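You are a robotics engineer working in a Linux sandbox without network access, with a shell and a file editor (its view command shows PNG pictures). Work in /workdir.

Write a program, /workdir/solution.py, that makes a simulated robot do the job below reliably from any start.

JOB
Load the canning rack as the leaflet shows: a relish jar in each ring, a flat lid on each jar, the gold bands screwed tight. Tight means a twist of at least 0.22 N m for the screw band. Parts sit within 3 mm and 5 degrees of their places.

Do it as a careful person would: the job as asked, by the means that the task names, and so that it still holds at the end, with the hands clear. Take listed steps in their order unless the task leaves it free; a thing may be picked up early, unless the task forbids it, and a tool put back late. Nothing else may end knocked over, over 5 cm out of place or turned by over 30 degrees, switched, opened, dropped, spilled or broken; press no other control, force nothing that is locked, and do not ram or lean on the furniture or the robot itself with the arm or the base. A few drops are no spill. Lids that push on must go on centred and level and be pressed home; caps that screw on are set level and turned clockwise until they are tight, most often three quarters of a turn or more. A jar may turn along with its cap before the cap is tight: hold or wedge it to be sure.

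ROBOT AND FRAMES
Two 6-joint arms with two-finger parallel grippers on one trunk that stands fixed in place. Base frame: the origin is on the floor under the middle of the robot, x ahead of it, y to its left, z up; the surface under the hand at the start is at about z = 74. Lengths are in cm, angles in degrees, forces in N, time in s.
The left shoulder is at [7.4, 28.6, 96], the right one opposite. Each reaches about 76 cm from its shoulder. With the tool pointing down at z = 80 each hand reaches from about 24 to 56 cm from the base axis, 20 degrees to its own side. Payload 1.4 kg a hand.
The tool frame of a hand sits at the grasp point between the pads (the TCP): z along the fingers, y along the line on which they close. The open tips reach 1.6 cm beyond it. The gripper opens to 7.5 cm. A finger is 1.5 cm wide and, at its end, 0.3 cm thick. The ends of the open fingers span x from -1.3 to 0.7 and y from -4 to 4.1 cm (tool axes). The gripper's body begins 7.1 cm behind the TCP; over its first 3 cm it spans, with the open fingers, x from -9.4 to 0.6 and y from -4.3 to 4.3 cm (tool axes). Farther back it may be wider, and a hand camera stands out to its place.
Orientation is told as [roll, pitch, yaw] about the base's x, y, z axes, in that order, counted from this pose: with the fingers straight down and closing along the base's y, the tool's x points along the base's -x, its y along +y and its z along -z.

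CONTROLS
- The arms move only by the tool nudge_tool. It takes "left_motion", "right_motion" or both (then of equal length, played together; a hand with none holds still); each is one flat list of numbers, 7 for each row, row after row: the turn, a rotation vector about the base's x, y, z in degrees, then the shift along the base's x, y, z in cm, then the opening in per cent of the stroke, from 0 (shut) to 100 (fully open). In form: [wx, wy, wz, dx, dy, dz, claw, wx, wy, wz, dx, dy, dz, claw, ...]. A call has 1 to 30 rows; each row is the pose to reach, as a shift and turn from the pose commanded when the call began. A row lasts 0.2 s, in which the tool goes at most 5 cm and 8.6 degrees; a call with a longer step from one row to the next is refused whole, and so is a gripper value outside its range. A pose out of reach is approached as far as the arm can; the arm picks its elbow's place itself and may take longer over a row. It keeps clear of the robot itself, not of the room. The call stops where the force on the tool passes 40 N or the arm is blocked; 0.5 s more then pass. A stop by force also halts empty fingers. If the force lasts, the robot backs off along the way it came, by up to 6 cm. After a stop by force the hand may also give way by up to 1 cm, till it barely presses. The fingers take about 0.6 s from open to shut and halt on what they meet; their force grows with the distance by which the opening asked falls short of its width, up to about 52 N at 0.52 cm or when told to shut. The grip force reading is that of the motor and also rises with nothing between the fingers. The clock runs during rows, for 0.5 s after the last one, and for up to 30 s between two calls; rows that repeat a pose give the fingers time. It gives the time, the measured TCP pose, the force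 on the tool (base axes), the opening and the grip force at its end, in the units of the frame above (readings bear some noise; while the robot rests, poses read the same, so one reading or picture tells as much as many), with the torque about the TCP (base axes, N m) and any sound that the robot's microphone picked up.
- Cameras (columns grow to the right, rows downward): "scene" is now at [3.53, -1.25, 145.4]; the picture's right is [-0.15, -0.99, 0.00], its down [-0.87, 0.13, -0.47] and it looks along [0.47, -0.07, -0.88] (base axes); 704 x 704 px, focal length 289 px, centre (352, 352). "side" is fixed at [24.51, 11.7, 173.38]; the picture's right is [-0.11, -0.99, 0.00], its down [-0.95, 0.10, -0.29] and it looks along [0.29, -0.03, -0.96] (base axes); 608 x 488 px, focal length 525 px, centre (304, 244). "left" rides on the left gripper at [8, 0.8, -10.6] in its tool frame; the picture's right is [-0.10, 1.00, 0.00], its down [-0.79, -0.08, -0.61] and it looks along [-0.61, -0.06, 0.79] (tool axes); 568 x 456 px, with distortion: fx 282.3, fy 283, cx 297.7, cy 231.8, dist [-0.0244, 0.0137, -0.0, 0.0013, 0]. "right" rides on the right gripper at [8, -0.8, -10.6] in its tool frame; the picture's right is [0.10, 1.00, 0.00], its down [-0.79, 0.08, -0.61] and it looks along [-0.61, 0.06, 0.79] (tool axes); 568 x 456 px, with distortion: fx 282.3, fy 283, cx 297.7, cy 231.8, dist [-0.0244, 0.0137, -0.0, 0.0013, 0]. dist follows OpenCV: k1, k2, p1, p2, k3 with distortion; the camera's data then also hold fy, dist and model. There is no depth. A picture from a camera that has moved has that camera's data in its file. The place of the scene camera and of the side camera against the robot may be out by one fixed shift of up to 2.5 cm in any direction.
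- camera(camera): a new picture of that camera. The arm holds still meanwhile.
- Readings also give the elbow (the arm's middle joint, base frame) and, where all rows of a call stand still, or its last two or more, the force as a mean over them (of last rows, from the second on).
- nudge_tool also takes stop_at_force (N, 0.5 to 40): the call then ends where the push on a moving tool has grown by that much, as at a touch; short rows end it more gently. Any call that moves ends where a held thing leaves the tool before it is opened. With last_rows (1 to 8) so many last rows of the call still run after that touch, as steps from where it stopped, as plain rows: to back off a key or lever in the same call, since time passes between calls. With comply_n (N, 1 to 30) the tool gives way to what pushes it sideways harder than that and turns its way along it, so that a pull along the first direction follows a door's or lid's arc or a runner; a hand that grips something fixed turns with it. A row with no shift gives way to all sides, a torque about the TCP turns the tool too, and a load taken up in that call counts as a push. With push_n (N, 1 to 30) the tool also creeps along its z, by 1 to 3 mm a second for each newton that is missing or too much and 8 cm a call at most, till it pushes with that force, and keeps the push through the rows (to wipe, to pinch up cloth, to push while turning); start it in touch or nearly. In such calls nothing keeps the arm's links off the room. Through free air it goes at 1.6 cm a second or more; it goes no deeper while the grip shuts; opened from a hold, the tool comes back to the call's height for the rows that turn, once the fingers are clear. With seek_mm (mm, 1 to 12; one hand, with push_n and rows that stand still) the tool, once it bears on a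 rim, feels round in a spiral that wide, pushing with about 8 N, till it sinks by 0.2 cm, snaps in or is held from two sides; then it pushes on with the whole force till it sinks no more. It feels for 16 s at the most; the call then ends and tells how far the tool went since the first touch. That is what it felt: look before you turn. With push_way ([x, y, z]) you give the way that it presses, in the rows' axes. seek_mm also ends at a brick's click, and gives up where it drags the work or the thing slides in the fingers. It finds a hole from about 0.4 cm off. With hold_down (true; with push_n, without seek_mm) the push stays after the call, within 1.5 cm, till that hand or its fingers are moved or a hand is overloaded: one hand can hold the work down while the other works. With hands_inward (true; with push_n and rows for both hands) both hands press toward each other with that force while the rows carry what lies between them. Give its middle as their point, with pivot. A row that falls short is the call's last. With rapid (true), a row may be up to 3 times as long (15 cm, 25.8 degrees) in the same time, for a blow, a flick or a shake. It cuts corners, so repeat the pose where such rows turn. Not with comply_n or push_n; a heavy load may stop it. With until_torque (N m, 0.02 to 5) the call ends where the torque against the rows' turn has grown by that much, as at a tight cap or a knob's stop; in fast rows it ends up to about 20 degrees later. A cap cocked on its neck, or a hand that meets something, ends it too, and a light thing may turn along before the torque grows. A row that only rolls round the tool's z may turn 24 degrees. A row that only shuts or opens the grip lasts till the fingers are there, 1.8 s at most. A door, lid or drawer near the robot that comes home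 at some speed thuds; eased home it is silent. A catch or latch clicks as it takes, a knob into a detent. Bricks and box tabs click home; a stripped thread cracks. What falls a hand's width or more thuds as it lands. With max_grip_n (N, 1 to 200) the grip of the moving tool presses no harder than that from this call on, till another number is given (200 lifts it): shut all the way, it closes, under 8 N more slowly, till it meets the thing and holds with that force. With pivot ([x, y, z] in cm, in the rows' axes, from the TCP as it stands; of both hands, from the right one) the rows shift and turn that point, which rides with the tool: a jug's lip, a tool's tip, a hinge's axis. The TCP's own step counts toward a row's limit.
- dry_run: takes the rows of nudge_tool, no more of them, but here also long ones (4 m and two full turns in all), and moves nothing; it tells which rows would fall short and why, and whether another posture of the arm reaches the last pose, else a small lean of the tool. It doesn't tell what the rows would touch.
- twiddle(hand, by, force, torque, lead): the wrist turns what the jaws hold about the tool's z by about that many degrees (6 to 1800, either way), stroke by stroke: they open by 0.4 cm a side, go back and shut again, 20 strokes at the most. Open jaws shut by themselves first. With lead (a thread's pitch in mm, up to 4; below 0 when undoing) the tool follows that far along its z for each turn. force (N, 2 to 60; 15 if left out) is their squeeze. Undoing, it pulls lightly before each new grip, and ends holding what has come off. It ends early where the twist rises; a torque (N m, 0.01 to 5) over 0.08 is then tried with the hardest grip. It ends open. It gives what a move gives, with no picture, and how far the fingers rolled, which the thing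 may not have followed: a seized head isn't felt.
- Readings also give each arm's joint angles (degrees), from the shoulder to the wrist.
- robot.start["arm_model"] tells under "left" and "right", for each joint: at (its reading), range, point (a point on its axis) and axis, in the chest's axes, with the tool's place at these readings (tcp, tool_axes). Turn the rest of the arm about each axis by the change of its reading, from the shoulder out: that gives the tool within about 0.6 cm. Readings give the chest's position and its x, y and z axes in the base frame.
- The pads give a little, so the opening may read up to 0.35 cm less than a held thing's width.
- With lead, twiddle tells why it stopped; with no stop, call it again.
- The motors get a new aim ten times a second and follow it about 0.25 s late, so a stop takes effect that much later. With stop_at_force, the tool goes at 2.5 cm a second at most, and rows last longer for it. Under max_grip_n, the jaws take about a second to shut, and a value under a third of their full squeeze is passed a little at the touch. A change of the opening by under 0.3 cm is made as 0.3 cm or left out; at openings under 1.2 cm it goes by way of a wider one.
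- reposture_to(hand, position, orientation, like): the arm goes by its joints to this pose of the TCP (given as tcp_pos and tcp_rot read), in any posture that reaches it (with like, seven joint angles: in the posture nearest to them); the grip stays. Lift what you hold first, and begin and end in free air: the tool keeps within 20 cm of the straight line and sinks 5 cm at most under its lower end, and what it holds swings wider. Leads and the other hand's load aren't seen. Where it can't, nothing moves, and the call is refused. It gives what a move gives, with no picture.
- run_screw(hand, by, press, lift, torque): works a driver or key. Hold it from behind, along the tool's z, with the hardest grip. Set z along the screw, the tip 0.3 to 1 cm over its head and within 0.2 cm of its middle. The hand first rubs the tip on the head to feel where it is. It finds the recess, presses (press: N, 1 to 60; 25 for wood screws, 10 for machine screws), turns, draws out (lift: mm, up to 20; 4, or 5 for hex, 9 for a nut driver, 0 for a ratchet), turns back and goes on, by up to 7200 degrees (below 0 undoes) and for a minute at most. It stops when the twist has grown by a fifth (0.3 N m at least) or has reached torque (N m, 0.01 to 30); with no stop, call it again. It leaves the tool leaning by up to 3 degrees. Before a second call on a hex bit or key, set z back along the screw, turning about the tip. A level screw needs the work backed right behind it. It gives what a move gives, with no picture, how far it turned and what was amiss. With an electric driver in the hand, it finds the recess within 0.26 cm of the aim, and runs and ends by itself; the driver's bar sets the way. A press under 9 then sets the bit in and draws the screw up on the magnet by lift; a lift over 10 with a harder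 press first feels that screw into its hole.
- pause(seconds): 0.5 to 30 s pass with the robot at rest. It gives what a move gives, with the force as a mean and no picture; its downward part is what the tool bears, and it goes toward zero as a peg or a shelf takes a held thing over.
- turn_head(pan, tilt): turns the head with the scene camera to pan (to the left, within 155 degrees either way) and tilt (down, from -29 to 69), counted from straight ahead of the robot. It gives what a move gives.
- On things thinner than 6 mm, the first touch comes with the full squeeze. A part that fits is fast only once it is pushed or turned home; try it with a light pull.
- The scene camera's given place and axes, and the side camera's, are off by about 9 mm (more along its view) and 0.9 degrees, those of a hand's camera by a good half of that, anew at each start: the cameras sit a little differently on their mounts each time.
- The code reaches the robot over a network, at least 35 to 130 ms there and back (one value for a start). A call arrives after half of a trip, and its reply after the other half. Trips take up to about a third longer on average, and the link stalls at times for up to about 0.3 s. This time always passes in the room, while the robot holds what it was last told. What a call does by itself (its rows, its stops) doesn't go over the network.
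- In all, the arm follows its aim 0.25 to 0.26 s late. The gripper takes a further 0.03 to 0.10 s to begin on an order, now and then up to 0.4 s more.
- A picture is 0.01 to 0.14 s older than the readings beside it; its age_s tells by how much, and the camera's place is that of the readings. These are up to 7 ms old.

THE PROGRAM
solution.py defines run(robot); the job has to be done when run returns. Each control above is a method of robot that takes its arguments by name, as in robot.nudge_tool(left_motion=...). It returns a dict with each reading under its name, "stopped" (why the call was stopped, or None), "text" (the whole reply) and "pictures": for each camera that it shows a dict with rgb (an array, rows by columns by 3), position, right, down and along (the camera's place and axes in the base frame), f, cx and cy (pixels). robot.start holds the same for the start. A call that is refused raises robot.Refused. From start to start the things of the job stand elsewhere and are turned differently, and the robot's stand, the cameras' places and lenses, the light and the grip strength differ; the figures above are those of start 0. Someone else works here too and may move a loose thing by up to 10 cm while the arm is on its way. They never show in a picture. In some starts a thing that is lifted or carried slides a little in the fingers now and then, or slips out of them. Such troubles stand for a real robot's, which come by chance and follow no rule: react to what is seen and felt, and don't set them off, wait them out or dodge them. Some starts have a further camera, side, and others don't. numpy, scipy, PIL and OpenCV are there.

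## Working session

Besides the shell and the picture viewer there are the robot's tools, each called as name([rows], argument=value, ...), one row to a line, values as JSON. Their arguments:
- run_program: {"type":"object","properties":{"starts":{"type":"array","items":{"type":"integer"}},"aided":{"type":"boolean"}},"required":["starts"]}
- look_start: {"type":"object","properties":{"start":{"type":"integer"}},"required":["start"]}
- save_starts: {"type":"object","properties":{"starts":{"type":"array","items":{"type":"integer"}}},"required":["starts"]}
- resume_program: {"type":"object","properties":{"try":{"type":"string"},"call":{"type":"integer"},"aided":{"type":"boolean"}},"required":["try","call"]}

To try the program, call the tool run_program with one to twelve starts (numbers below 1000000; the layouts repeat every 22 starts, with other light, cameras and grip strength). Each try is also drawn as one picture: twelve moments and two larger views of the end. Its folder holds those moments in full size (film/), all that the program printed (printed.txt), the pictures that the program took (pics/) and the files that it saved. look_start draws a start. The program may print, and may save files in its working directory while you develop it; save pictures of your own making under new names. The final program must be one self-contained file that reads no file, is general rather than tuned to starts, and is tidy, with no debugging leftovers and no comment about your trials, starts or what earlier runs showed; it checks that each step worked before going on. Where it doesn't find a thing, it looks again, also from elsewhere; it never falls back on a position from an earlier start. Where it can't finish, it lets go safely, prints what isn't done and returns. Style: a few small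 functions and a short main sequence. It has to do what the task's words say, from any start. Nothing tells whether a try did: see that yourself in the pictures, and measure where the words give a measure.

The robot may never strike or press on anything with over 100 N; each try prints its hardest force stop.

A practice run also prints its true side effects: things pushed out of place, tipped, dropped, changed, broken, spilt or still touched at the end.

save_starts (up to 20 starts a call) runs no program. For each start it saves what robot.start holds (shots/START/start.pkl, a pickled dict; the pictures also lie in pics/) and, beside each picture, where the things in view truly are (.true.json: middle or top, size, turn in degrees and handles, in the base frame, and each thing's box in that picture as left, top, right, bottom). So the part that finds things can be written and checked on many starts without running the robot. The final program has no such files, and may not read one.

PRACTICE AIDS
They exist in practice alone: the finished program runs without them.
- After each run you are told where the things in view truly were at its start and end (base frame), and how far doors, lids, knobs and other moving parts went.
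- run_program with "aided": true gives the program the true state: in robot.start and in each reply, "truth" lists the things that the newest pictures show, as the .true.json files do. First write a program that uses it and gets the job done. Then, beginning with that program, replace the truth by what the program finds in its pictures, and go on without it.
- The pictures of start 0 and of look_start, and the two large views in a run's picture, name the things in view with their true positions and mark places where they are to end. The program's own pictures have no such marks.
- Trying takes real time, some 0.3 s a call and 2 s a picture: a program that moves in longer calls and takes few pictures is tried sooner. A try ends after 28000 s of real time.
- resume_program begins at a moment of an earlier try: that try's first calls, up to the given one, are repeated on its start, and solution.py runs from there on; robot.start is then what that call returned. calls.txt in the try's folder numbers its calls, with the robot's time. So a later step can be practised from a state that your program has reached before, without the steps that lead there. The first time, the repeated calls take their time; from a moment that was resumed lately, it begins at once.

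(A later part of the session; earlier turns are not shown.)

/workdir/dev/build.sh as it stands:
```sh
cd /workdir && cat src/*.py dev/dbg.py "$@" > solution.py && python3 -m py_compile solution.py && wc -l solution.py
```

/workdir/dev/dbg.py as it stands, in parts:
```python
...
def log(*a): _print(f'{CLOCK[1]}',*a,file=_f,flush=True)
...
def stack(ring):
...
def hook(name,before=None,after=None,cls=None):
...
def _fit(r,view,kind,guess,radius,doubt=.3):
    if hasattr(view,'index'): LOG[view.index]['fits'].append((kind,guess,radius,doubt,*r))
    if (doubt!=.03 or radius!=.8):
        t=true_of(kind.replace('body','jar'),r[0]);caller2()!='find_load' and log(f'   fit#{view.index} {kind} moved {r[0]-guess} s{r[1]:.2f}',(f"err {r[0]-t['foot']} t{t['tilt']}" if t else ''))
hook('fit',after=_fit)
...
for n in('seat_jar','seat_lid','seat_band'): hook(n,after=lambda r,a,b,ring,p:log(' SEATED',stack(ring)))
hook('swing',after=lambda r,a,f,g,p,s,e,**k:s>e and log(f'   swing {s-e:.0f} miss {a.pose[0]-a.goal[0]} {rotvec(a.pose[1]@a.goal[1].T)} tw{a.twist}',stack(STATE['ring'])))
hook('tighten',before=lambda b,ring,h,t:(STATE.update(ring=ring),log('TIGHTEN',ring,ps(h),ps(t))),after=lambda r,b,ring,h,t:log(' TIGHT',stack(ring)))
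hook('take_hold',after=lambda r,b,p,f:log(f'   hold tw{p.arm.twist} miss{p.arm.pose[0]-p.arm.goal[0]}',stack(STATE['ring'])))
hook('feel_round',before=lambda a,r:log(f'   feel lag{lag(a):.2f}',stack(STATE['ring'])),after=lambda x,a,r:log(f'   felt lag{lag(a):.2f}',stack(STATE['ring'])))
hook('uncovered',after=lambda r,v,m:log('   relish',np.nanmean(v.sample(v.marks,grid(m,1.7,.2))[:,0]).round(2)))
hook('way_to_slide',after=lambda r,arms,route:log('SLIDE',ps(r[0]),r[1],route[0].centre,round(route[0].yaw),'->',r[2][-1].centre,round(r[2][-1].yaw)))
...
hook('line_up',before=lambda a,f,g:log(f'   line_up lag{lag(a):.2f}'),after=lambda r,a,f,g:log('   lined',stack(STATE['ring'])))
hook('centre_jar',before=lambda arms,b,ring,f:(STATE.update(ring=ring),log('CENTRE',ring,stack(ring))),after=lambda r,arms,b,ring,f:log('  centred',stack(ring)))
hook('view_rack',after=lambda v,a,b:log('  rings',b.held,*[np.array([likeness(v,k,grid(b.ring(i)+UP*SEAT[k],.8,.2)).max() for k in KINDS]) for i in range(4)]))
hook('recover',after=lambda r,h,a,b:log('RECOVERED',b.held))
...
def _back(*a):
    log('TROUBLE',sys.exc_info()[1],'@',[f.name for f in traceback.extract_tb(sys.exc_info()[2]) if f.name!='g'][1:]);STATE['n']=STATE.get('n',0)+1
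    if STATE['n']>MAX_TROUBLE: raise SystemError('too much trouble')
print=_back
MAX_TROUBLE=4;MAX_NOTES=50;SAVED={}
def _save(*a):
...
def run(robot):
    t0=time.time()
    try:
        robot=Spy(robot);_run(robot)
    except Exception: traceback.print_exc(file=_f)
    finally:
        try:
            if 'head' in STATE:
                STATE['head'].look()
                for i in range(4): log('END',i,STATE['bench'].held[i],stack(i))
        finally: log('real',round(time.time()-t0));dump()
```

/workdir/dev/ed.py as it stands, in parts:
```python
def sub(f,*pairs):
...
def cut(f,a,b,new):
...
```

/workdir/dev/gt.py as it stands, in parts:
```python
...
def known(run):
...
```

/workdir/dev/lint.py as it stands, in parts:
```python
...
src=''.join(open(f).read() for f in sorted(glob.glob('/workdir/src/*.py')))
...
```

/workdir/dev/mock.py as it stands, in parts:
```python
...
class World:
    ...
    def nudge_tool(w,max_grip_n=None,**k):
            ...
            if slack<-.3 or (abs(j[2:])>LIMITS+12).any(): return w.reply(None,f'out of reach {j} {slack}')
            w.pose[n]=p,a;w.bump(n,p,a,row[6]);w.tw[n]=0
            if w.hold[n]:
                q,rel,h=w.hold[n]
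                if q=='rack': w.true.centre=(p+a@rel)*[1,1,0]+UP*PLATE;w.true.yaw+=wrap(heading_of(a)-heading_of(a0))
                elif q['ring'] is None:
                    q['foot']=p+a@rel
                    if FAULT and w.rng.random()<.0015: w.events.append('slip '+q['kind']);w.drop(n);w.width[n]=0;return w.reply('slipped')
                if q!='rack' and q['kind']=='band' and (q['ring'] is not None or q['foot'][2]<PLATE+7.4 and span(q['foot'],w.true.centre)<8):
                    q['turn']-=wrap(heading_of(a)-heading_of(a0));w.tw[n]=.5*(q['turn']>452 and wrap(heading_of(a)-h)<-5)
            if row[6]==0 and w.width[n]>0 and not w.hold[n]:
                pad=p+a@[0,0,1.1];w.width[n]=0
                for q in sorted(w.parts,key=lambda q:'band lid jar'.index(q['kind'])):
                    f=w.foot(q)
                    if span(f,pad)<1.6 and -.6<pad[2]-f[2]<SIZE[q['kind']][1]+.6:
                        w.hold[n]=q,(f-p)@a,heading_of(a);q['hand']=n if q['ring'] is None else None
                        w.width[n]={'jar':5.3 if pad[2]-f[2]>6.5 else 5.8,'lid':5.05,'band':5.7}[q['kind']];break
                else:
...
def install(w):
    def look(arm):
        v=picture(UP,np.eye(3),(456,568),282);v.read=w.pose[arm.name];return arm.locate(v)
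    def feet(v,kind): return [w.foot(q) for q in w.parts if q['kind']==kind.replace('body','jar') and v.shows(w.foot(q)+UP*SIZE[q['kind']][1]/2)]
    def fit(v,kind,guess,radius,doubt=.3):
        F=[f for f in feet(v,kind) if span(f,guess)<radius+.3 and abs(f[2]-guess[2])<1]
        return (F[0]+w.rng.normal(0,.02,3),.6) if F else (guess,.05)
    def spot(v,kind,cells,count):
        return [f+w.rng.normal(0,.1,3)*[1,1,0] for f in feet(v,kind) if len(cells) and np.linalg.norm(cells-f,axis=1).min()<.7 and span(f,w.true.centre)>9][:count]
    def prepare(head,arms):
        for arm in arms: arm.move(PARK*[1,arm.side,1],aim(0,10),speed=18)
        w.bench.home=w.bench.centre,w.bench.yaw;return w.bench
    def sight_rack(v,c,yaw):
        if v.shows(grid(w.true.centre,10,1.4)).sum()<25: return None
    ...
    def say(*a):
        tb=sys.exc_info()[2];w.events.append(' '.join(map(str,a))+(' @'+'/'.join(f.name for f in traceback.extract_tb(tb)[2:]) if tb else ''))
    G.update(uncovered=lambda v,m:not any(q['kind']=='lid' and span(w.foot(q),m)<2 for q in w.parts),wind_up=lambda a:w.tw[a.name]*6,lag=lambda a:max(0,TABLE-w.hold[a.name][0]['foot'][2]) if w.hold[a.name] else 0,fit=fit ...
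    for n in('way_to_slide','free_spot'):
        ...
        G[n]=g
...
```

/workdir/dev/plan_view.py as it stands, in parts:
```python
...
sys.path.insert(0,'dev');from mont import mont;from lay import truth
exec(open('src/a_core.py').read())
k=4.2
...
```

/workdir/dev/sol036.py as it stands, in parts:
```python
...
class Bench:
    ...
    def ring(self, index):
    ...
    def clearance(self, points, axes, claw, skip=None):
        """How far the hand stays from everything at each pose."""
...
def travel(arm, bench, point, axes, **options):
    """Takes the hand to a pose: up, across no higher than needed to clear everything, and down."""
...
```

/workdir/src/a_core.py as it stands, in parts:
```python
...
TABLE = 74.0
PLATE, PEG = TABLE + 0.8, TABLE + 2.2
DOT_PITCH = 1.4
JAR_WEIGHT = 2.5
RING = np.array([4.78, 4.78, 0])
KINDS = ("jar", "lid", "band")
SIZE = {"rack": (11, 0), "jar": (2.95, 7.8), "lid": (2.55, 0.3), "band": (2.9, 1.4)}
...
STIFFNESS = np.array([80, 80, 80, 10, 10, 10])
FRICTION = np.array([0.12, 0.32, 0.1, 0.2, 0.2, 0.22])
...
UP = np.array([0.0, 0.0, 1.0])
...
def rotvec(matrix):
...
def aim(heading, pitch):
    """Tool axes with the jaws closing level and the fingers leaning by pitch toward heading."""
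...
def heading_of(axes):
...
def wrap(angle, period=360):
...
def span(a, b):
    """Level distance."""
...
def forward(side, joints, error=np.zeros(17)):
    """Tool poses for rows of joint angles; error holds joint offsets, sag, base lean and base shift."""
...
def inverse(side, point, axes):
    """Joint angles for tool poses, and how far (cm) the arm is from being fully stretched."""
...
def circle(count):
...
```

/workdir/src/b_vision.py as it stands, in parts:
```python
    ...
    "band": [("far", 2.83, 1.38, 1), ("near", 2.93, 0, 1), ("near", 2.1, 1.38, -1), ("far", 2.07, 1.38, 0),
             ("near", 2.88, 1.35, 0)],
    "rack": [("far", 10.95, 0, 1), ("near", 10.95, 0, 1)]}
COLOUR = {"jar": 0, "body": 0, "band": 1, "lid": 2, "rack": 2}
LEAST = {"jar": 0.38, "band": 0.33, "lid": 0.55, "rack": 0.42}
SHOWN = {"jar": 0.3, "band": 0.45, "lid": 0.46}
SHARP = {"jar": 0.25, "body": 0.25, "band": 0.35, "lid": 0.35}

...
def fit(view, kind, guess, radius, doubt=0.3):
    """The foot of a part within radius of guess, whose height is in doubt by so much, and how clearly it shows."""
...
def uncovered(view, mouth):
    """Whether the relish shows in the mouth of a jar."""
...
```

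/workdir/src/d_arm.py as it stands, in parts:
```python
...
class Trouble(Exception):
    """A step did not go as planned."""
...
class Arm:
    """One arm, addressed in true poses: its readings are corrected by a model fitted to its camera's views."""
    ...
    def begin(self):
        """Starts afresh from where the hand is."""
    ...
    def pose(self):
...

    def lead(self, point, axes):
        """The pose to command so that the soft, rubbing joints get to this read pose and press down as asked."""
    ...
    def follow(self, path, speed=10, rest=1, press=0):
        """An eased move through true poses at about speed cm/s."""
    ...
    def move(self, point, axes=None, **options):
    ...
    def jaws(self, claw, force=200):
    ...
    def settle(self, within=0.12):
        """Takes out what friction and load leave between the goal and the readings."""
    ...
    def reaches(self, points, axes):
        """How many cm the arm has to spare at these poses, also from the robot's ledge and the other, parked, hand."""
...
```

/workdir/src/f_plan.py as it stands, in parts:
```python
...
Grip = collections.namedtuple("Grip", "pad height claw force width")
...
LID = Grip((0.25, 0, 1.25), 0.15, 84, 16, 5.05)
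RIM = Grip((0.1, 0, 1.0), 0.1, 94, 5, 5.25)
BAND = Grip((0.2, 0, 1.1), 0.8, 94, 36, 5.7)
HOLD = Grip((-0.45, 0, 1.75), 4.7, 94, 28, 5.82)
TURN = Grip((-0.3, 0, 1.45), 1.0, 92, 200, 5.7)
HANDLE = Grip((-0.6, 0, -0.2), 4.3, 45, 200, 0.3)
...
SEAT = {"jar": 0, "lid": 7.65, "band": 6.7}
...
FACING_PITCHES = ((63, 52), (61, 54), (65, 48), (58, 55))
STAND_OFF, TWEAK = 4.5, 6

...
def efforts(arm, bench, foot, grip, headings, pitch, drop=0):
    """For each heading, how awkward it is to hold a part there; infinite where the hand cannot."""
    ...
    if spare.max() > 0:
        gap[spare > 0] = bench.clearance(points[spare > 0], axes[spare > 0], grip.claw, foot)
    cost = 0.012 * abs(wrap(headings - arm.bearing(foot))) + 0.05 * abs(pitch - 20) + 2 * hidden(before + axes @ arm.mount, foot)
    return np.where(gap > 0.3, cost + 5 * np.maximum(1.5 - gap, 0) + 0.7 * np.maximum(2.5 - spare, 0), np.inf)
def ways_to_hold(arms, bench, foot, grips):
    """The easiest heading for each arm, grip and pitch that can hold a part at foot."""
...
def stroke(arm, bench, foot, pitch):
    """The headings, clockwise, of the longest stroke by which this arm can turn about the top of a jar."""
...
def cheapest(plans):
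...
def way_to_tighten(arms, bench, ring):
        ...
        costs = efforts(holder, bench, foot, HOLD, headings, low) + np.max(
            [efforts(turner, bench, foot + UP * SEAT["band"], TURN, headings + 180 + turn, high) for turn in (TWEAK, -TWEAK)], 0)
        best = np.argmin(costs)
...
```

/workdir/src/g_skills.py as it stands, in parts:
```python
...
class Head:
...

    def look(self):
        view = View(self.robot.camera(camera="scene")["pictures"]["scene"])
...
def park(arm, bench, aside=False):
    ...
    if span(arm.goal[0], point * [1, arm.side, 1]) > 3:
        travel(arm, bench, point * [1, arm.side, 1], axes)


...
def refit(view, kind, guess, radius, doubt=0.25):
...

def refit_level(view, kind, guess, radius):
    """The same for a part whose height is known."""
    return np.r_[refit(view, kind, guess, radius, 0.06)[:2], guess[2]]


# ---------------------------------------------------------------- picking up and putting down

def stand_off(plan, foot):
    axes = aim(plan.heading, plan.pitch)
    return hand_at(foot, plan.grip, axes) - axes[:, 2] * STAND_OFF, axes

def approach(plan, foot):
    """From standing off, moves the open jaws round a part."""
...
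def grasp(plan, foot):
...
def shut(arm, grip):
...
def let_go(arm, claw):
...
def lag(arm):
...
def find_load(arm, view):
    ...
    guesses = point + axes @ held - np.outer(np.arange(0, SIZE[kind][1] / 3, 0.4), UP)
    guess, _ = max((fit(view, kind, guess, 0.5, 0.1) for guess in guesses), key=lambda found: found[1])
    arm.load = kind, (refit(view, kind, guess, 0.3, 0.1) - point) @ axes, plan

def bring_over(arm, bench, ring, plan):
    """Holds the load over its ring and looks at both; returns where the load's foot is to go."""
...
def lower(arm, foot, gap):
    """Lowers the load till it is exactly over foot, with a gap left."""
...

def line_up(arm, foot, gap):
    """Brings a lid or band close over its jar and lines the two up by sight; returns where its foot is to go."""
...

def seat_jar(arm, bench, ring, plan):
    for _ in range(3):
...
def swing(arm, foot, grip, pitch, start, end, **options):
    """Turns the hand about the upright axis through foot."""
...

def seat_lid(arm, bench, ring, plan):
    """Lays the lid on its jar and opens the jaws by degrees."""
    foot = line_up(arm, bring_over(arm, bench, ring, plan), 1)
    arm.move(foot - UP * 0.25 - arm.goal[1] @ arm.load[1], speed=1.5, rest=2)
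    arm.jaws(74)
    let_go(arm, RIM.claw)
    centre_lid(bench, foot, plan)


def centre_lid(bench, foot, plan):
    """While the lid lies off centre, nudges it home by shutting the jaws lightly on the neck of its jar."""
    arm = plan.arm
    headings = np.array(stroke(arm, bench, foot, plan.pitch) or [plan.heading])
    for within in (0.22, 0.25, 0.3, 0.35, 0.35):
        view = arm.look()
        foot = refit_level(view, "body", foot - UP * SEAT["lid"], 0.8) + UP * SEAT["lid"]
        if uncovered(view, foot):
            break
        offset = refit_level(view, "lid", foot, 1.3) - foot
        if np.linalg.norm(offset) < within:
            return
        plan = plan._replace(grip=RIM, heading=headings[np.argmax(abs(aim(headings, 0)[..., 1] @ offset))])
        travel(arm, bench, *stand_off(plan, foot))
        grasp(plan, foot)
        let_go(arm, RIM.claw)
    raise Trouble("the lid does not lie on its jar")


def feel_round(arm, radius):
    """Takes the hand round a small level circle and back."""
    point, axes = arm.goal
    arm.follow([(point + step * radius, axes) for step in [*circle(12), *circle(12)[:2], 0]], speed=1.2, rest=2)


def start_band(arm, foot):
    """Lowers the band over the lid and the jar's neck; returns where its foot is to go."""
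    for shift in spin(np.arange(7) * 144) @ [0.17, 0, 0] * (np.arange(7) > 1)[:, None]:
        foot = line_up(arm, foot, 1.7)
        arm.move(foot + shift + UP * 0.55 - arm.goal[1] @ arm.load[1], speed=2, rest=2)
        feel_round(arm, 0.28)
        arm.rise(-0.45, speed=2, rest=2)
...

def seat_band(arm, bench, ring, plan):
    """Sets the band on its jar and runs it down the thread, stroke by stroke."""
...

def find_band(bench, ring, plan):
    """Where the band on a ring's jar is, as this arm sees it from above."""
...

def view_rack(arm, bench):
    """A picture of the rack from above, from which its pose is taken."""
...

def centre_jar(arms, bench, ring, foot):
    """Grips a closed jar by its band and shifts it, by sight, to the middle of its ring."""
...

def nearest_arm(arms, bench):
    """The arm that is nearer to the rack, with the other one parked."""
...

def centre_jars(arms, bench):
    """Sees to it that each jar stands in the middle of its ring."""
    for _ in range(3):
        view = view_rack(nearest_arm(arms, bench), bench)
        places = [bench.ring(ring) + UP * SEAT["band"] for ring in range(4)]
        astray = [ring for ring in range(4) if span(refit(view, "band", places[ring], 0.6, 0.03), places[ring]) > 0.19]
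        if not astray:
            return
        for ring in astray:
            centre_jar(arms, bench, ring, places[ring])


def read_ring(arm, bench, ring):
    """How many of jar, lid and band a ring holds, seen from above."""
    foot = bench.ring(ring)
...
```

```bash
cd /workdir/dev; python3 - <<'E'
from ed import *
sub('src/b_vision.py','''             ("near", 2.88, 1.35, 0)],
''','''             ("near", 2.88, 1.35, 0), ("sides", 2.08, 1.38, 0)],
    "closed": [("sides", 2.6, (0.8, 5.5), 1), ("near", 2.57, 0.77, 0.4), ("sides", 2.94, (0.5, 3), 0),
               ("sides", 2.95, (3, 5.6), 0), ("near", 2.96, 5.64, 0), ("near", 2.92, 0.12, 0), ("near", 2.9, 6.7, 0),
               ("near", 2.84, 8.08, 0), ("sides", 2.88, (6.8, 8), 0)],
''','"body": 0, "band": 1','"body": 0, "closed": 0, "band": 1','"body": 0.25, "band": 0.35','"body": 0.25, "closed": 0.25, "band": 0.35')
cut('src/d_arm.py','    def lead(self','    def look(self','''    def levers(self, joints):
        """How many metres the tool rises for each radian of each joint."""
        points, _ = forward(self.side, joints + np.vstack([np.zeros(6), np.eye(6) * 0.01]))
        return (points[1:, 2] - points[0, 2]) / 100 / np.radians(0.01)

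    def give(self):
        """How many cm the hand yields to one newton from below."""
        return 100 * (self.levers(inverse(self.side, *self.read)[0]) ** 2 / STIFFNESS).sum()

    def lead(self, point, axes):
        """The pose to command so that the soft, rubbing joints get to this read pose and press down as asked."""
        joints, before = inverse(self.side, point, axes)[0], inverse(self.side, *self.aimed)[0]
        self.aimed, self.drag = (point, axes), np.clip(self.drag + (joints - before) / 0.08, -1, 1)
        bend = FRICTION * self.drag - np.degrees(self.press * self.levers(joints) / STIFFNESS)
        (plain, bent), (plain_axes, bent_axes) = forward(self.side, [joints, joints + bend])
        return point + bent - plain, bent_axes @ plain_axes.T @ axes

''')
sub('src/f_plan.py','HOLD = Grip((-0.45, 0, 1.75), 4.7, 94, 28, 5.82)','HOLD = Grip((-0.38, 0, 1.58), 4.55, 94, 200, 5.82)','TURN = Grip((-0.3, 0, 1.45), 1.0,','TURN = Grip((-0.3, 0, 1.45), 7.7,',
'''        gap[spare > 0] = bench.clearance(points[spare > 0], axes[spare > 0], grip.claw, foot)
''','''        gaps = [bench.clearance(stop[spare > 0], axes[spare > 0], grip.claw, foot) for stop in (points, before)]
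        gap[spare > 0] = np.minimum(*gaps)
''','efforts(turner, bench, foot + UP * SEAT["band"], TURN, headings + 180 + turn, high) for turn in (TWEAK, -TWEAK)]','efforts(turner, bench, foot, TURN, headings + 180 + turn, high) for turn in (6, -6)]',
'STAND_OFF, TWEAK = 4.5, 6','STAND_OFF = 4.5','RIM = Grip((0.1, 0, 1.0), 0.1, 94,','RIM = Grip((0.1, 0, 1.0), 0.1, 100,')
sub('src/g_skills.py','''        travel(arm, bench, point * [1, arm.side, 1], axes)
''','''        travel(arm, bench, point * [1, arm.side, 1], axes, rest=2)
        if np.linalg.norm(arm.pose[0] - arm.goal[0]) > 0.9:
            arm.begin()
''','guess, _ = max((fit(view, kind, guess, 0.5, 0.1) for','guess, _ = max((fit(view, kind, guess, 0.6, 0.2) for','refit(view, kind, guess, 0.3, 0.1) - point','refit(view, kind, guess, 0.4) - point',
'''def refit_level(view, kind, guess, radius):
    """The same for a part whose height is known."""
    return np.r_[refit(view, kind, guess, radius, 0.06)[:2], guess[2]]
''','''def refit_level(view, kind, guess, radius):
    """The same for a part whose height is known."""
    return np.r_[refit(view, kind, guess, radius, 0.06)[:2], guess[2]]


def seat_on_jar(view, kind, guess):
    """Where a lid or band belongs, judged by the body of its jar if that shows well enough."""
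    foot, score = fit(view, "body", guess - UP * SEAT[kind], 0.8, 0.2)
    return foot + UP * SEAT[kind] if score > 0.33 else guess
''')
cut('src/g_skills.py','def line_up(arm','def seat_jar','''def line_up(arm, guess, gap):
    """Brings a lid or band close over its jar and lines the two up by sight; returns where its foot is to go."""
    (kind, held, plan), foot = arm.load, guess
    for within in (0.12, 0.15, 0.18, 0.2, 0.2):
        lower(arm, foot, gap)
        view = arm.look()
        point, axes = view.tool
        load, foot = refit(view, kind, point + axes @ held, 0.6), seat_on_jar(view, kind, np.r_[foot[:2], guess[2]])
        arm.load = kind, (load - point) @ axes, plan
        if span(foot, load) < within and load[2] - foot[2] < gap + 0.2:
            break
    return foot


''')
cut('src/g_skills.py','def seat_lid(arm','def seat_band','''def seat_lid(arm, bench, ring, plan):
    """Lets the lid go just above its jar, where the fingertips stay clear of the rim."""
    foot = line_up(arm, bring_over(arm, bench, ring, plan), 0.65)
    let_go(arm, BAND.claw)
    centre_lid(bench, foot, plan)


def centre_lid(bench, foot, plan):
    """While the lid lies off centre, nudges it home by shutting the jaws lightly on the neck of its jar."""
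    arm = plan.arm
    headings = np.array(stroke(arm, bench, foot, plan.pitch) or [plan.heading])
    for within in (0.22, 0.25, 0.25, 0.3, 0.35, 0.35):
        view = arm.look()
        foot = seat_on_jar(view, "lid", foot)
        offset = (refit(view, "lid", foot, 1.8) - foot) * [1, 1, 0]
        if np.linalg.norm(offset) < within and not uncovered(view, foot):
            return
        plan = plan._replace(grip=RIM, heading=headings[np.argmax(abs(aim(headings, 0)[..., 1] @ offset))])
        arm.jaws(RIM.claw)
        travel(arm, bench, *stand_off(plan, foot + offset / 2))
        approach(plan, foot + offset / 2)
        arm.move(arm.goal[0] - offset / 2, speed=1)
        shut(arm, RIM)
        let_go(arm, BAND.claw)
    raise Trouble("the lid does not lie on its jar")


def feel_round(arm, radius, press):
    """Takes the hand round a small level circle and back, pressing down."""
    point, axes = arm.goal
    steps = [*circle(12), circle(12)[0], 0]
    arm.follow([(point + step * radius, axes) for step in steps], speed=1, rest=2, press=press)


def start_band(arm, guess):
    """Rests the band on the lid and feels round in widening circles till it drops over the neck; returns its seat."""
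    for _ in range(4):
        foot = line_up(arm, guess, 1.75)
        arm.move(foot + UP * 1.25 - arm.goal[1] @ arm.load[1], speed=1.5)
        for radius in (0.06, 0.18, 0.3, 0.42, 0.54):
            feel_round(arm, radius, 0.95 / arm.give())
            if lag(arm) < -0.45:
                return foot
        guess = foot + UP * lag(arm)
    raise Trouble("the band does not go over the neck of its jar")


''')
cut('src/g_skills.py','def find_band(bench','def view_rack','''def face_jar(bench, plan, foot):
    """Brings the open hand in from far back to stand off a closed jar; returns where that stands as seen from there."""
    arm, (point, axes) = plan.arm, stand_off(plan, foot)
    backs, turns = point - np.outer([6.5, 4.5, 2.5, 0], axes[:, 2]), np.array([axes] * 4)
    free = np.minimum(arm.reaches(backs, turns), bench.clearance(backs, turns, plan.grip.claw, foot) - 0.5) > 0
    arm.jaws(plan.grip.claw)
    travel(arm, bench, backs[np.argmax(free | [0, 0, 0, 1])], axes)
    arm.move(point, speed=6, rest=2)
    arm.settle(0.25)
    return refit(arm.look(), "closed", foot, 1.5, 0.4)


def twist_band(plan, foot):
    """One short stroke on the band, step by step; tells whether it met the twist of a tight band."""
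    arm, headings = plan.arm, plan.heading + np.array([6, 4, 1, -2, -5, -8])
    swing(arm, foot, TURN, plan.pitch, plan.heading + wrap(heading_of(arm.goal[1]) - plan.heading), headings[0], speed=4)
    swing(arm, foot, TURN, plan.pitch, *headings[:2], speed=2, rest=2)
    idle = arm.twist
    shut(arm, TURN)
    for start, end in zip(headings[1:], headings[2:]):
        swing(arm, foot, TURN, plan.pitch, start, end, speed=2, rest=2)
        if arm.twist - idle > TIGHT:
            break
    tight = arm.twist - idle > TIGHT
    arm.jaws(TURN.claw)
    return tight


def tighten(bench, ring, hold, turn):
    """One hand holds the jar while the other, facing it, turns the band till two strokes in a row find it tight."""
    park(turn.arm, bench)
    view_rack(hold.arm, bench)
    park(hold.arm, bench)
    turn_foot, hold_foot = (face_jar(bench, plan, bench.ring(ring)) for plan in (turn, hold))
    grasp(hold, hold_foot)
    approach(turn, turn_foot)
    firm = 0
    for _ in range(45):
        firm = firm + 1 if twist_band(turn, turn_foot) else 0
        if firm == 2:
            break
    for plan in (turn, hold):
        let_go(plan.arm, plan.grip.claw)
        park(plan.arm, bench)
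    if firm < 2:
        raise Trouble("the band does not get tight")


''')
cut('src/g_skills.py','def centre_jar(arms','def nearest_arm','''def shift_jar(arms, bench, top, shift):
    """Grips a closed jar by its band and shifts it a little within its ring."""
    plan = cheapest(ways_to_hold(arms, bench, top, [BAND]).values())
    arm = plan.arm
    park(arms[arms[0] is arm], bench)
    arm.jaws(BAND.claw)
    travel(arm, bench, *stand_off(plan, top), rest=2)
    arm.settle(0.25)
    grasp(plan, refit(arm.look(), "band", top, 1.5))
    arm.move(arm.goal[0] + shift, speed=1, rest=2)
    arm.settle(0.08)
    let_go(arm, BAND.claw)


''')
cut('src/g_skills.py','def centre_jars(arms','def read_ring','''def centre_jars(arms, bench):
    """Sees to it that each jar stands in the middle of its ring."""
    for within in (0.19, 0.19, 0.21, 0.23):
        view = view_rack(nearest_arm(arms, bench), bench)
        places = [bench.ring(ring) + UP * SEAT["band"] for ring in range(4)]
        tops = [refit_level(view, "band", place, 0.6) for place in places]
        astray = [(top, place - top) for top, place in zip(tops, places) if span(top, place) > within]
        if not astray:
            return
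        for top, shift in astray:
            shift_jar(arms, bench, top, shift)


''')
sub('src/a_core.py','JAR_WEIGHT = 2.5\n','JAR_WEIGHT = 2.5\nTIGHT = 0.4\n')
cut('dev/dbg.py',"hook('take_hold'","hook('uncovered'","""hook('face_jar',after=lambda r,b,p,f:log('   faced',r-f))
hook('twist_band',after=lambda r,p,f:log('   stroke',r,stack(STATE['ring'])))
hook('feel_round',after=lambda x,a,r,p:log(f'   felt lag{lag(a):.2f} r{r} p{p:.1f}',stack(STATE['ring'])))
""")
cut('dev/dbg.py',"hook('centre_jar',","hook('view_rack'","""def _rg(top): return int(np.argmin([span(top,STATE['bench'].ring(i)) for i in range(4)]))
hook('shift_jar',before=lambda arms,b,t,s:log('CENTRE',_rg(t),s,stack(_rg(t))),after=lambda r,arms,b,t,s:log('  centred',stack(_rg(t))))
""")
sub('dev/dbg.py',"kind.replace('body','jar'),r[0]","kind.replace('body','jar').replace('closed','jar'),r[0]",
"log(f'   swing {s-e:.0f} miss {a.pose[0]-a.goal[0]} {rotvec(a.pose[1]@a.goal[1].T)} tw{a.twist}',stack(STATE['ring']))","(log(f'   step {s-e:.0f} w{rotvec(a.pose[1]@a.goal[1].T)[2]:.1f} tw{a.twist}') if g is TURN else log(f'   swing {s-e:.0f} miss {a.pose[0]-a.goal[0]} tw{a.twist}',stack(STATE['ring'])))",
"MAX_TROUBLE=4","MAX_TROUBLE=5","    if STATE['n']>MAX_TROUBLE: raise SystemError('too much trouble')","    if STATE['n']>MAX_TROUBLE: raise SystemError('too much trouble') from None",
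"    except Exception: traceback.print_exc(file=_f)","    except SystemError as e: log('GAVEUP',e)\n    except Exception: traceback.print_exc(file=_f)")
sub('dev/mock.py',"kind.replace('body','jar')","kind.replace('body','jar').replace('closed','jar')","lag=lambda a:max(0,TABLE-w.hold[a.name][0]['foot'][2]) if w.hold[a.name] else 0","lag=lambda a:-.7 if a.press>0 else max(0,TABLE-w.hold[a.name][0]['foot'][2]) if w.hold[a.name] else 0",
"q['foot'][2]<PLATE+7.4","q['foot'][2]<PLATE+7.4","wrap(heading_of(a)-h)<-5","wrap(heading_of(a)-h)<-5")
E
cd /workdir; python3 dev/lint.py; cd dev; python3 mock.py 1 8 | cut -c1-300 & python3 mock.py 2 20 | cut -c1-400; wait; python3 - <<'E'
from data import *
globals().update(src())
a=Arm.__new__(Arm);a.side=1
for r in(30,40,50,58):
    o=[]
    for p,h in((20,0),(20,70),(40,0),(40,50)):
        a.read=np.array([6+r,30,83.]),aim(h,p);o.append(a.give())
    print(r,np.array(o))
E
```

```text
unused ['run']
Arm unused []
Bench unused []
View unused []
Head unused []
long [539, 904]
Still running in the background as job /tmp/bash_jobs.1000/44e9a8140b8c (pid 10370).
```

```bash
kill -- -$(cat /tmp/bash_jobs.1000/44e9a8140b8c/pid) 2>/dev/null; cd /workdir; wc -l src/*.py dev/*.py | tail -80; cat /tmp/bash_jobs.1000/44e9a8140b8c/stdout | tail -20; ps aux | grep python | head
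```

```text
    12 dev/e9.py
     9 dev/ed.py
    47 dev/exp1.py
    18 dev/exp2.py
    25 dev/gt.py
    17 dev/kin0.py
    15 dev/lay.py
    56 dev/lib0.py
    23 dev/lint.py
   104 dev/mock.py
    12 dev/mont.py
   296 dev/old_core.py
    21 dev/ov.py
    28 dev/plan_view.py
    12 dev/plot.py
    17 dev/resume.py
    14 dev/show.py
    44 dev/sim.py
  1559 dev/sol036.py
    17 dev/t1.py
     9 dev/t10.py
     9 dev/t11.py
    24 dev/t12.py
    10 dev/t13.py
     5 dev/t14.py
    18 dev/t15.py
    17 dev/t16.py
    10 dev/t17.py
    19 dev/t18.py
    21 dev/t19.py
    41 dev/t2.py
    19 dev/t20.py
    22 dev/t21.py
     8 dev/t22.py
    12 dev/t23.py
    15 dev/t24.py
     6 dev/t25.py
    15 dev/t26.py
    12 dev/t27.py
    11 dev/t28.py
    43 dev/t29.py
     7 dev/t3.py
    26 dev/t30.py
    22 dev/t31.py
    24 dev/t32.py
    29 dev/t33.py
    17 dev/t34.py
    13 dev/t35.py
    14 dev/t36.py
    15 dev/t37.py
    14 dev/t38.py
    37 dev/t39.py
    18 dev/t4.py
    24 dev/t40.py
    34 dev/t41.py
    19 dev/t42.py
    31 dev/t43.py
    11 dev/t44.py
    12 dev/t45.py
    20 dev/t46.py
    13 dev/t47.py
     7 dev/t48.py
    10 dev/t49.py
    21 dev/t5.py
    25 dev/t50.py
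    23 dev/t51.py
    14 dev/t52.py
    13 dev/t53.py
    25 dev/t54.py
    19 dev/t55.py
    29 dev/t56.py
    15 dev/t6.py
    22 dev/t7.py
    24 dev/t8.py
    29 dev/t9.py
   103 dev/vis0.py
    42 dev/x1.py
    14 dev/x_dry.py
    20 dev/x_stretch.py
  5544 total
unused ['run']
Arm unused []
Bench unused []
View unused []
Head unused []
long [539, 904]
agent    10376 98.8  0.0      0     0 ?        Z    10:27   9:58 [python3.13] <defunct>
agent    10378 98.2  0.0      0     0 ?        Z    10:27   9:54 [python3.13] <defunct>
agent    10408  0.0  0.0   4320  2648 ?        S    10:37   0:00 grep python
```

```bash
cd /workdir; cat dev/mock.py
```

```text
"""Offline run of the whole program against a kinematic stand-in: mock.py [-v] [-f SEED] STARTS"""
from data import *
import time,traceback,types
import sim
G=src();globals().update(G)
NAMES=sim.NAMES
args=sys.argv[1:];V='-v' in args;FAULT='-f' in args
class Refused(Exception): pass
class World:
    Refused=Refused
    def __init__(w,s):
        w.start=pickle.load(open(f'/workdir/shots/{s%22}/start.pkl','rb'));w.t=0;w.calls=0;w.rng=np.random.default_rng(s)
        sim.Bench=Bench;sim.View=View;sim.Arm=Arm
        arms,b=sim.setup(s%22);w.parts=[dict(kind=k,foot=f.copy(),ring=None,turn=0,hand=None) for k in KINDS for f in b.loose[k]]
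        while sum(p['kind']=='jar' for p in w.parts)<4: w.parts.append(dict(kind='jar',foot=np.array([42.,62,74]),ring=None,turn=0,hand=None))
        w.pegs=list(b.pegs);b.loose={k:[] for k in KINDS};b.pegs=[];w.bench=b;w.true=copy.copy(b);w.true.held=[0]*4
        w.pose={a.name:a.read for a in arms};w.width={n:7.5 for n in SIDE};w.hold={n:None for n in SIDE};w.tw={n:0 for n in SIDE};w.events=[];w.bumps={}
    def foot(w,p): return p['foot'] if p['ring'] is None else w.true.ring(p['ring'])+UP*SEAT[p['kind']]
    def reply(w,stopped=None,text=''):
        r=dict(stopped=stopped,text=text,time_s=w.t)
        for n,(p,a) in w.pose.items(): r.update({n+'_tcp_pos':list(p),n+'_tcp_rot':Rotation.from_matrix(a@DOWN).as_euler('xyz',degrees=True),n+'_grip_width':w.width[n],n+'_moment':[0,0,w.tw[n]],n+'_wrist_force':[0,0,0]})
        return r
    def drop(w,n):
        p=w.hold[n][0];w.hold[n]=None
        if p=='rack' or p['ring'] is not None: return
        p['hand']=None
        for i in range(4):
            if span(p['foot'],w.true.ring(i))<.6 and w.true.held[i]==KINDS.index(p['kind']): p['ring']=i;w.true.held[i]+=1;return
        if span(p['foot'],w.true.centre)<14: p['foot']=w.true.centre+(p['foot']-w.true.centre)*15/span(p['foot'],w.true.centre)
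        p['foot']=p['foot']*[1,1,0]+UP*TABLE
    def bump(w,n,p,a,claw):
        b=w.true;b.loose={k:[q['foot'] for q in w.parts if q['kind']==k and q['ring'] is None and not q['hand']] for k in KINDS};b.pegs=w.pegs
        near=min([w.foot(q) for q in w.parts if not q['hand']],key=lambda f:span(f,p))
        c=b.clearance(p[None],a,max(w.width[n]/.075,5),near if span(near,p)<6 else None)[0]
        if c<-.1 and w.width[n]>3.5:
            k=[f.name for f in traceback.extract_stack()];k='/'.join(x for x in k[k.index('work')+1:-4]) if 'work' in k else 'x';w.bumps[k]=round(min(c,w.bumps.get(k,0)),1)
    def nudge_tool(w,max_grip_n=None,**k):
        (n,rows),=k.items();n=n.split('_')[0];rows=np.reshape(rows,(-1,7));P,A=w.pose[n];w.calls+=1;w.t+=.7
        assert len(rows)<=30 and np.isfinite(rows).all()
        if not(0<=rows[:,6].min() and rows[:,6].max()<=100): raise Refused('claw')
        for row in rows:
            p,a=P+row[3:6],rot(row[:3])@A;p0,a0=w.pose[n];w.t+=.2
            if np.linalg.norm(p-p0)>5 or np.linalg.norm(rotvec(a@a0.T))>8.6: raise Refused(f'step {p-p0} {rotvec(a@a0.T)}')
            j,slack=inverse(SIDE[n],p,a)
            if slack<-.3 or (abs(j[2:])>LIMITS+12).any(): return w.reply(None,f'out of reach {j} {slack}')
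            w.pose[n]=p,a;w.bump(n,p,a,row[6]);w.tw[n]=0
            if w.hold[n]:
                q,rel,h=w.hold[n]
                if q=='rack': w.true.centre=(p+a@rel)*[1,1,0]+UP*PLATE;w.true.yaw+=wrap(heading_of(a)-heading_of(a0))
                elif q['ring'] is None:
                    q['foot']=p+a@rel
                    if FAULT and w.rng.random()<.0015: w.events.append('slip '+q['kind']);w.drop(n);w.width[n]=0;return w.reply('slipped')
                if q!='rack' and q['kind']=='band' and (q['ring'] is not None or q['foot'][2]<PLATE+7.4 and span(q['foot'],w.true.centre)<8):
                    q['turn']-=wrap(heading_of(a)-heading_of(a0));w.tw[n]=.5*(q['turn']>452 and wrap(heading_of(a)-h)<-5)
            if row[6]==0 and w.width[n]>0 and not w.hold[n]:
                pad=p+a@[0,0,1.1];w.width[n]=0
                for q in sorted(w.parts,key=lambda q:'band lid jar'.index(q['kind'])):
                    f=w.foot(q)
                    if span(f,pad)<1.6 and -.6<pad[2]-f[2]<SIZE[q['kind']][1]+.6:
                        w.hold[n]=q,(f-p)@a,heading_of(a);q['hand']=n if q['ring'] is None else None
                        w.width[n]={'jar':5.3 if pad[2]-f[2]>6.5 else 5.8,'lid':5.05,'band':5.7}[q['kind']];break
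                else:
                    if min(span(w.true.handle(e),p) for e in(0,180))<1.5: w.hold[n]='rack',(w.true.centre-p)@a,0;w.width[n]=.3
            elif row[6]>0:
                w.width[n]=row[6]*.075
                if w.hold[n]: w.drop(n)
        if FAULT and w.rng.random()<.01:
            free=[q for q in w.parts if q['ring'] is None and not q['hand'] and q['kind']!='lid']
            if free:
                q=min(free,key=lambda q:span(q['foot'],w.pose[n][0]));f=q['foot']+spin(w.rng.uniform(0,360))@[6,0,0]
                if span(f,w.true.centre)>15 and all(span(f,o['foot'])>8 for o in w.parts if o is not q) and w.true.table[int(f[0]),int(f[1])+75]>4: q['foot']=f;w.events.append('moved '+q['kind'])
        return w.reply()
def picture(p,a,size,f):
    return View(dict(rgb=np.zeros((*size,1)),position=p,right=a[:,0],down=a[:,1],along=a[:,2],f=f,cx=size[1]/2,cy=size[0]/2))
def install(w):
    def look(arm):
        v=picture(UP,np.eye(3),(456,568),282);v.read=w.pose[arm.name];return arm.locate(v)
    def feet(v,kind): return [w.foot(q) for q in w.parts if q['kind']==kind.replace('body','jar').replace('closed','jar') and v.shows(w.foot(q)+UP*SIZE[q['kind']][1]/2)]
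    def fit(v,kind,guess,radius,doubt=.3):
        F=[f for f in feet(v,kind) if span(f,guess)<radius+.3 and abs(f[2]-guess[2])<1]
        return (F[0]+w.rng.normal(0,.02,3),.6) if F else (guess,.05)
    def spot(v,kind,cells,count):
        return [f+w.rng.normal(0,.1,3)*[1,1,0] for f in feet(v,kind) if len(cells) and np.linalg.norm(cells-f,axis=1).min()<.7 and span(f,w.true.centre)>9][:count]
    def prepare(head,arms):
        for arm in arms: arm.move(PARK*[1,arm.side,1],aim(0,10),speed=18)
        w.bench.home=w.bench.centre,w.bench.yaw;return w.bench
    def sight_rack(v,c,yaw):
        if v.shows(grid(w.true.centre,10,1.4)).sum()<25: return None
        R=spin(yaw+wrap(w.true.yaw-yaw,90));return (v.point-w.true.centre)@R,R.T@v.axes
    Arm.look=look;Arm.lead=lambda s,p,a:(setattr(s,'aimed',(p,a)),(p,a))[1];Head.look=lambda s:picture(np.array([3.5,0,145]),np.array([[0,-1,0],[-.87,0,-.5],[.5,0,-.87]]).T,(704,704),200)
    def say(*a):
        tb=sys.exc_info()[2];w.events.append(' '.join(map(str,a))+(' @'+'/'.join(f.name for f in traceback.extract_tb(tb)[2:]) if tb else ''))
    G.update(uncovered=lambda v,m:not any(q['kind']=='lid' and span(w.foot(q),m)<2 for q in w.parts),wind_up=lambda a:w.tw[a.name]*6,lag=lambda a:-.7 if a.press>0 else max(0,TABLE-w.hold[a.name][0]['foot'][2]) if w.hold[a.name] else 0,fit=fit,spot=spot,prepare=prepare,sight_rack=sight_rack,blank=lambda *a:0,print=say,likeness=lambda v,k,c:np.array([fit(v,k,c.mean(0),.8)[1]]))
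    for n in('way_to_slide','free_spot'):
        def g(*a,n=n):
            r=globals()[n](*a);w.events.append('relay' if n=='free_spot' else f'slide{r[0].arm.name[0]}{r[0].pitch}({span(r[2][0].centre,r[2][-1].centre):.0f},{r[2][-1].yaw-r[2][0].yaw:.0f})');return r
        G[n]=g
if __name__=='__main__':
  for s in [int(a) for a in args if a.isdigit()]:
    t0=time.time();w=World(s);install(w)
    try: G['run'](w)
    except Exception: traceback.print_exc(limit=-4)
    ev=[k+f' x{n}'*(n>1) for k,n in [(k,len(list(g))) for k,g in itertools.groupby(w.events)]]
    print(s,'OK' if w.bench.held==[4]*4 and w.true.held==[3]*4 else 'FAIL',w.bench.held,w.true.held,f'{w.t:.0f}s {w.calls} calls cpu {time.time()-t0:.0f} home {span(w.true.centre,sim.setup(s%22)[1].centre):.0f}',' | '.join(ev),w.bumps,flush=True)
```

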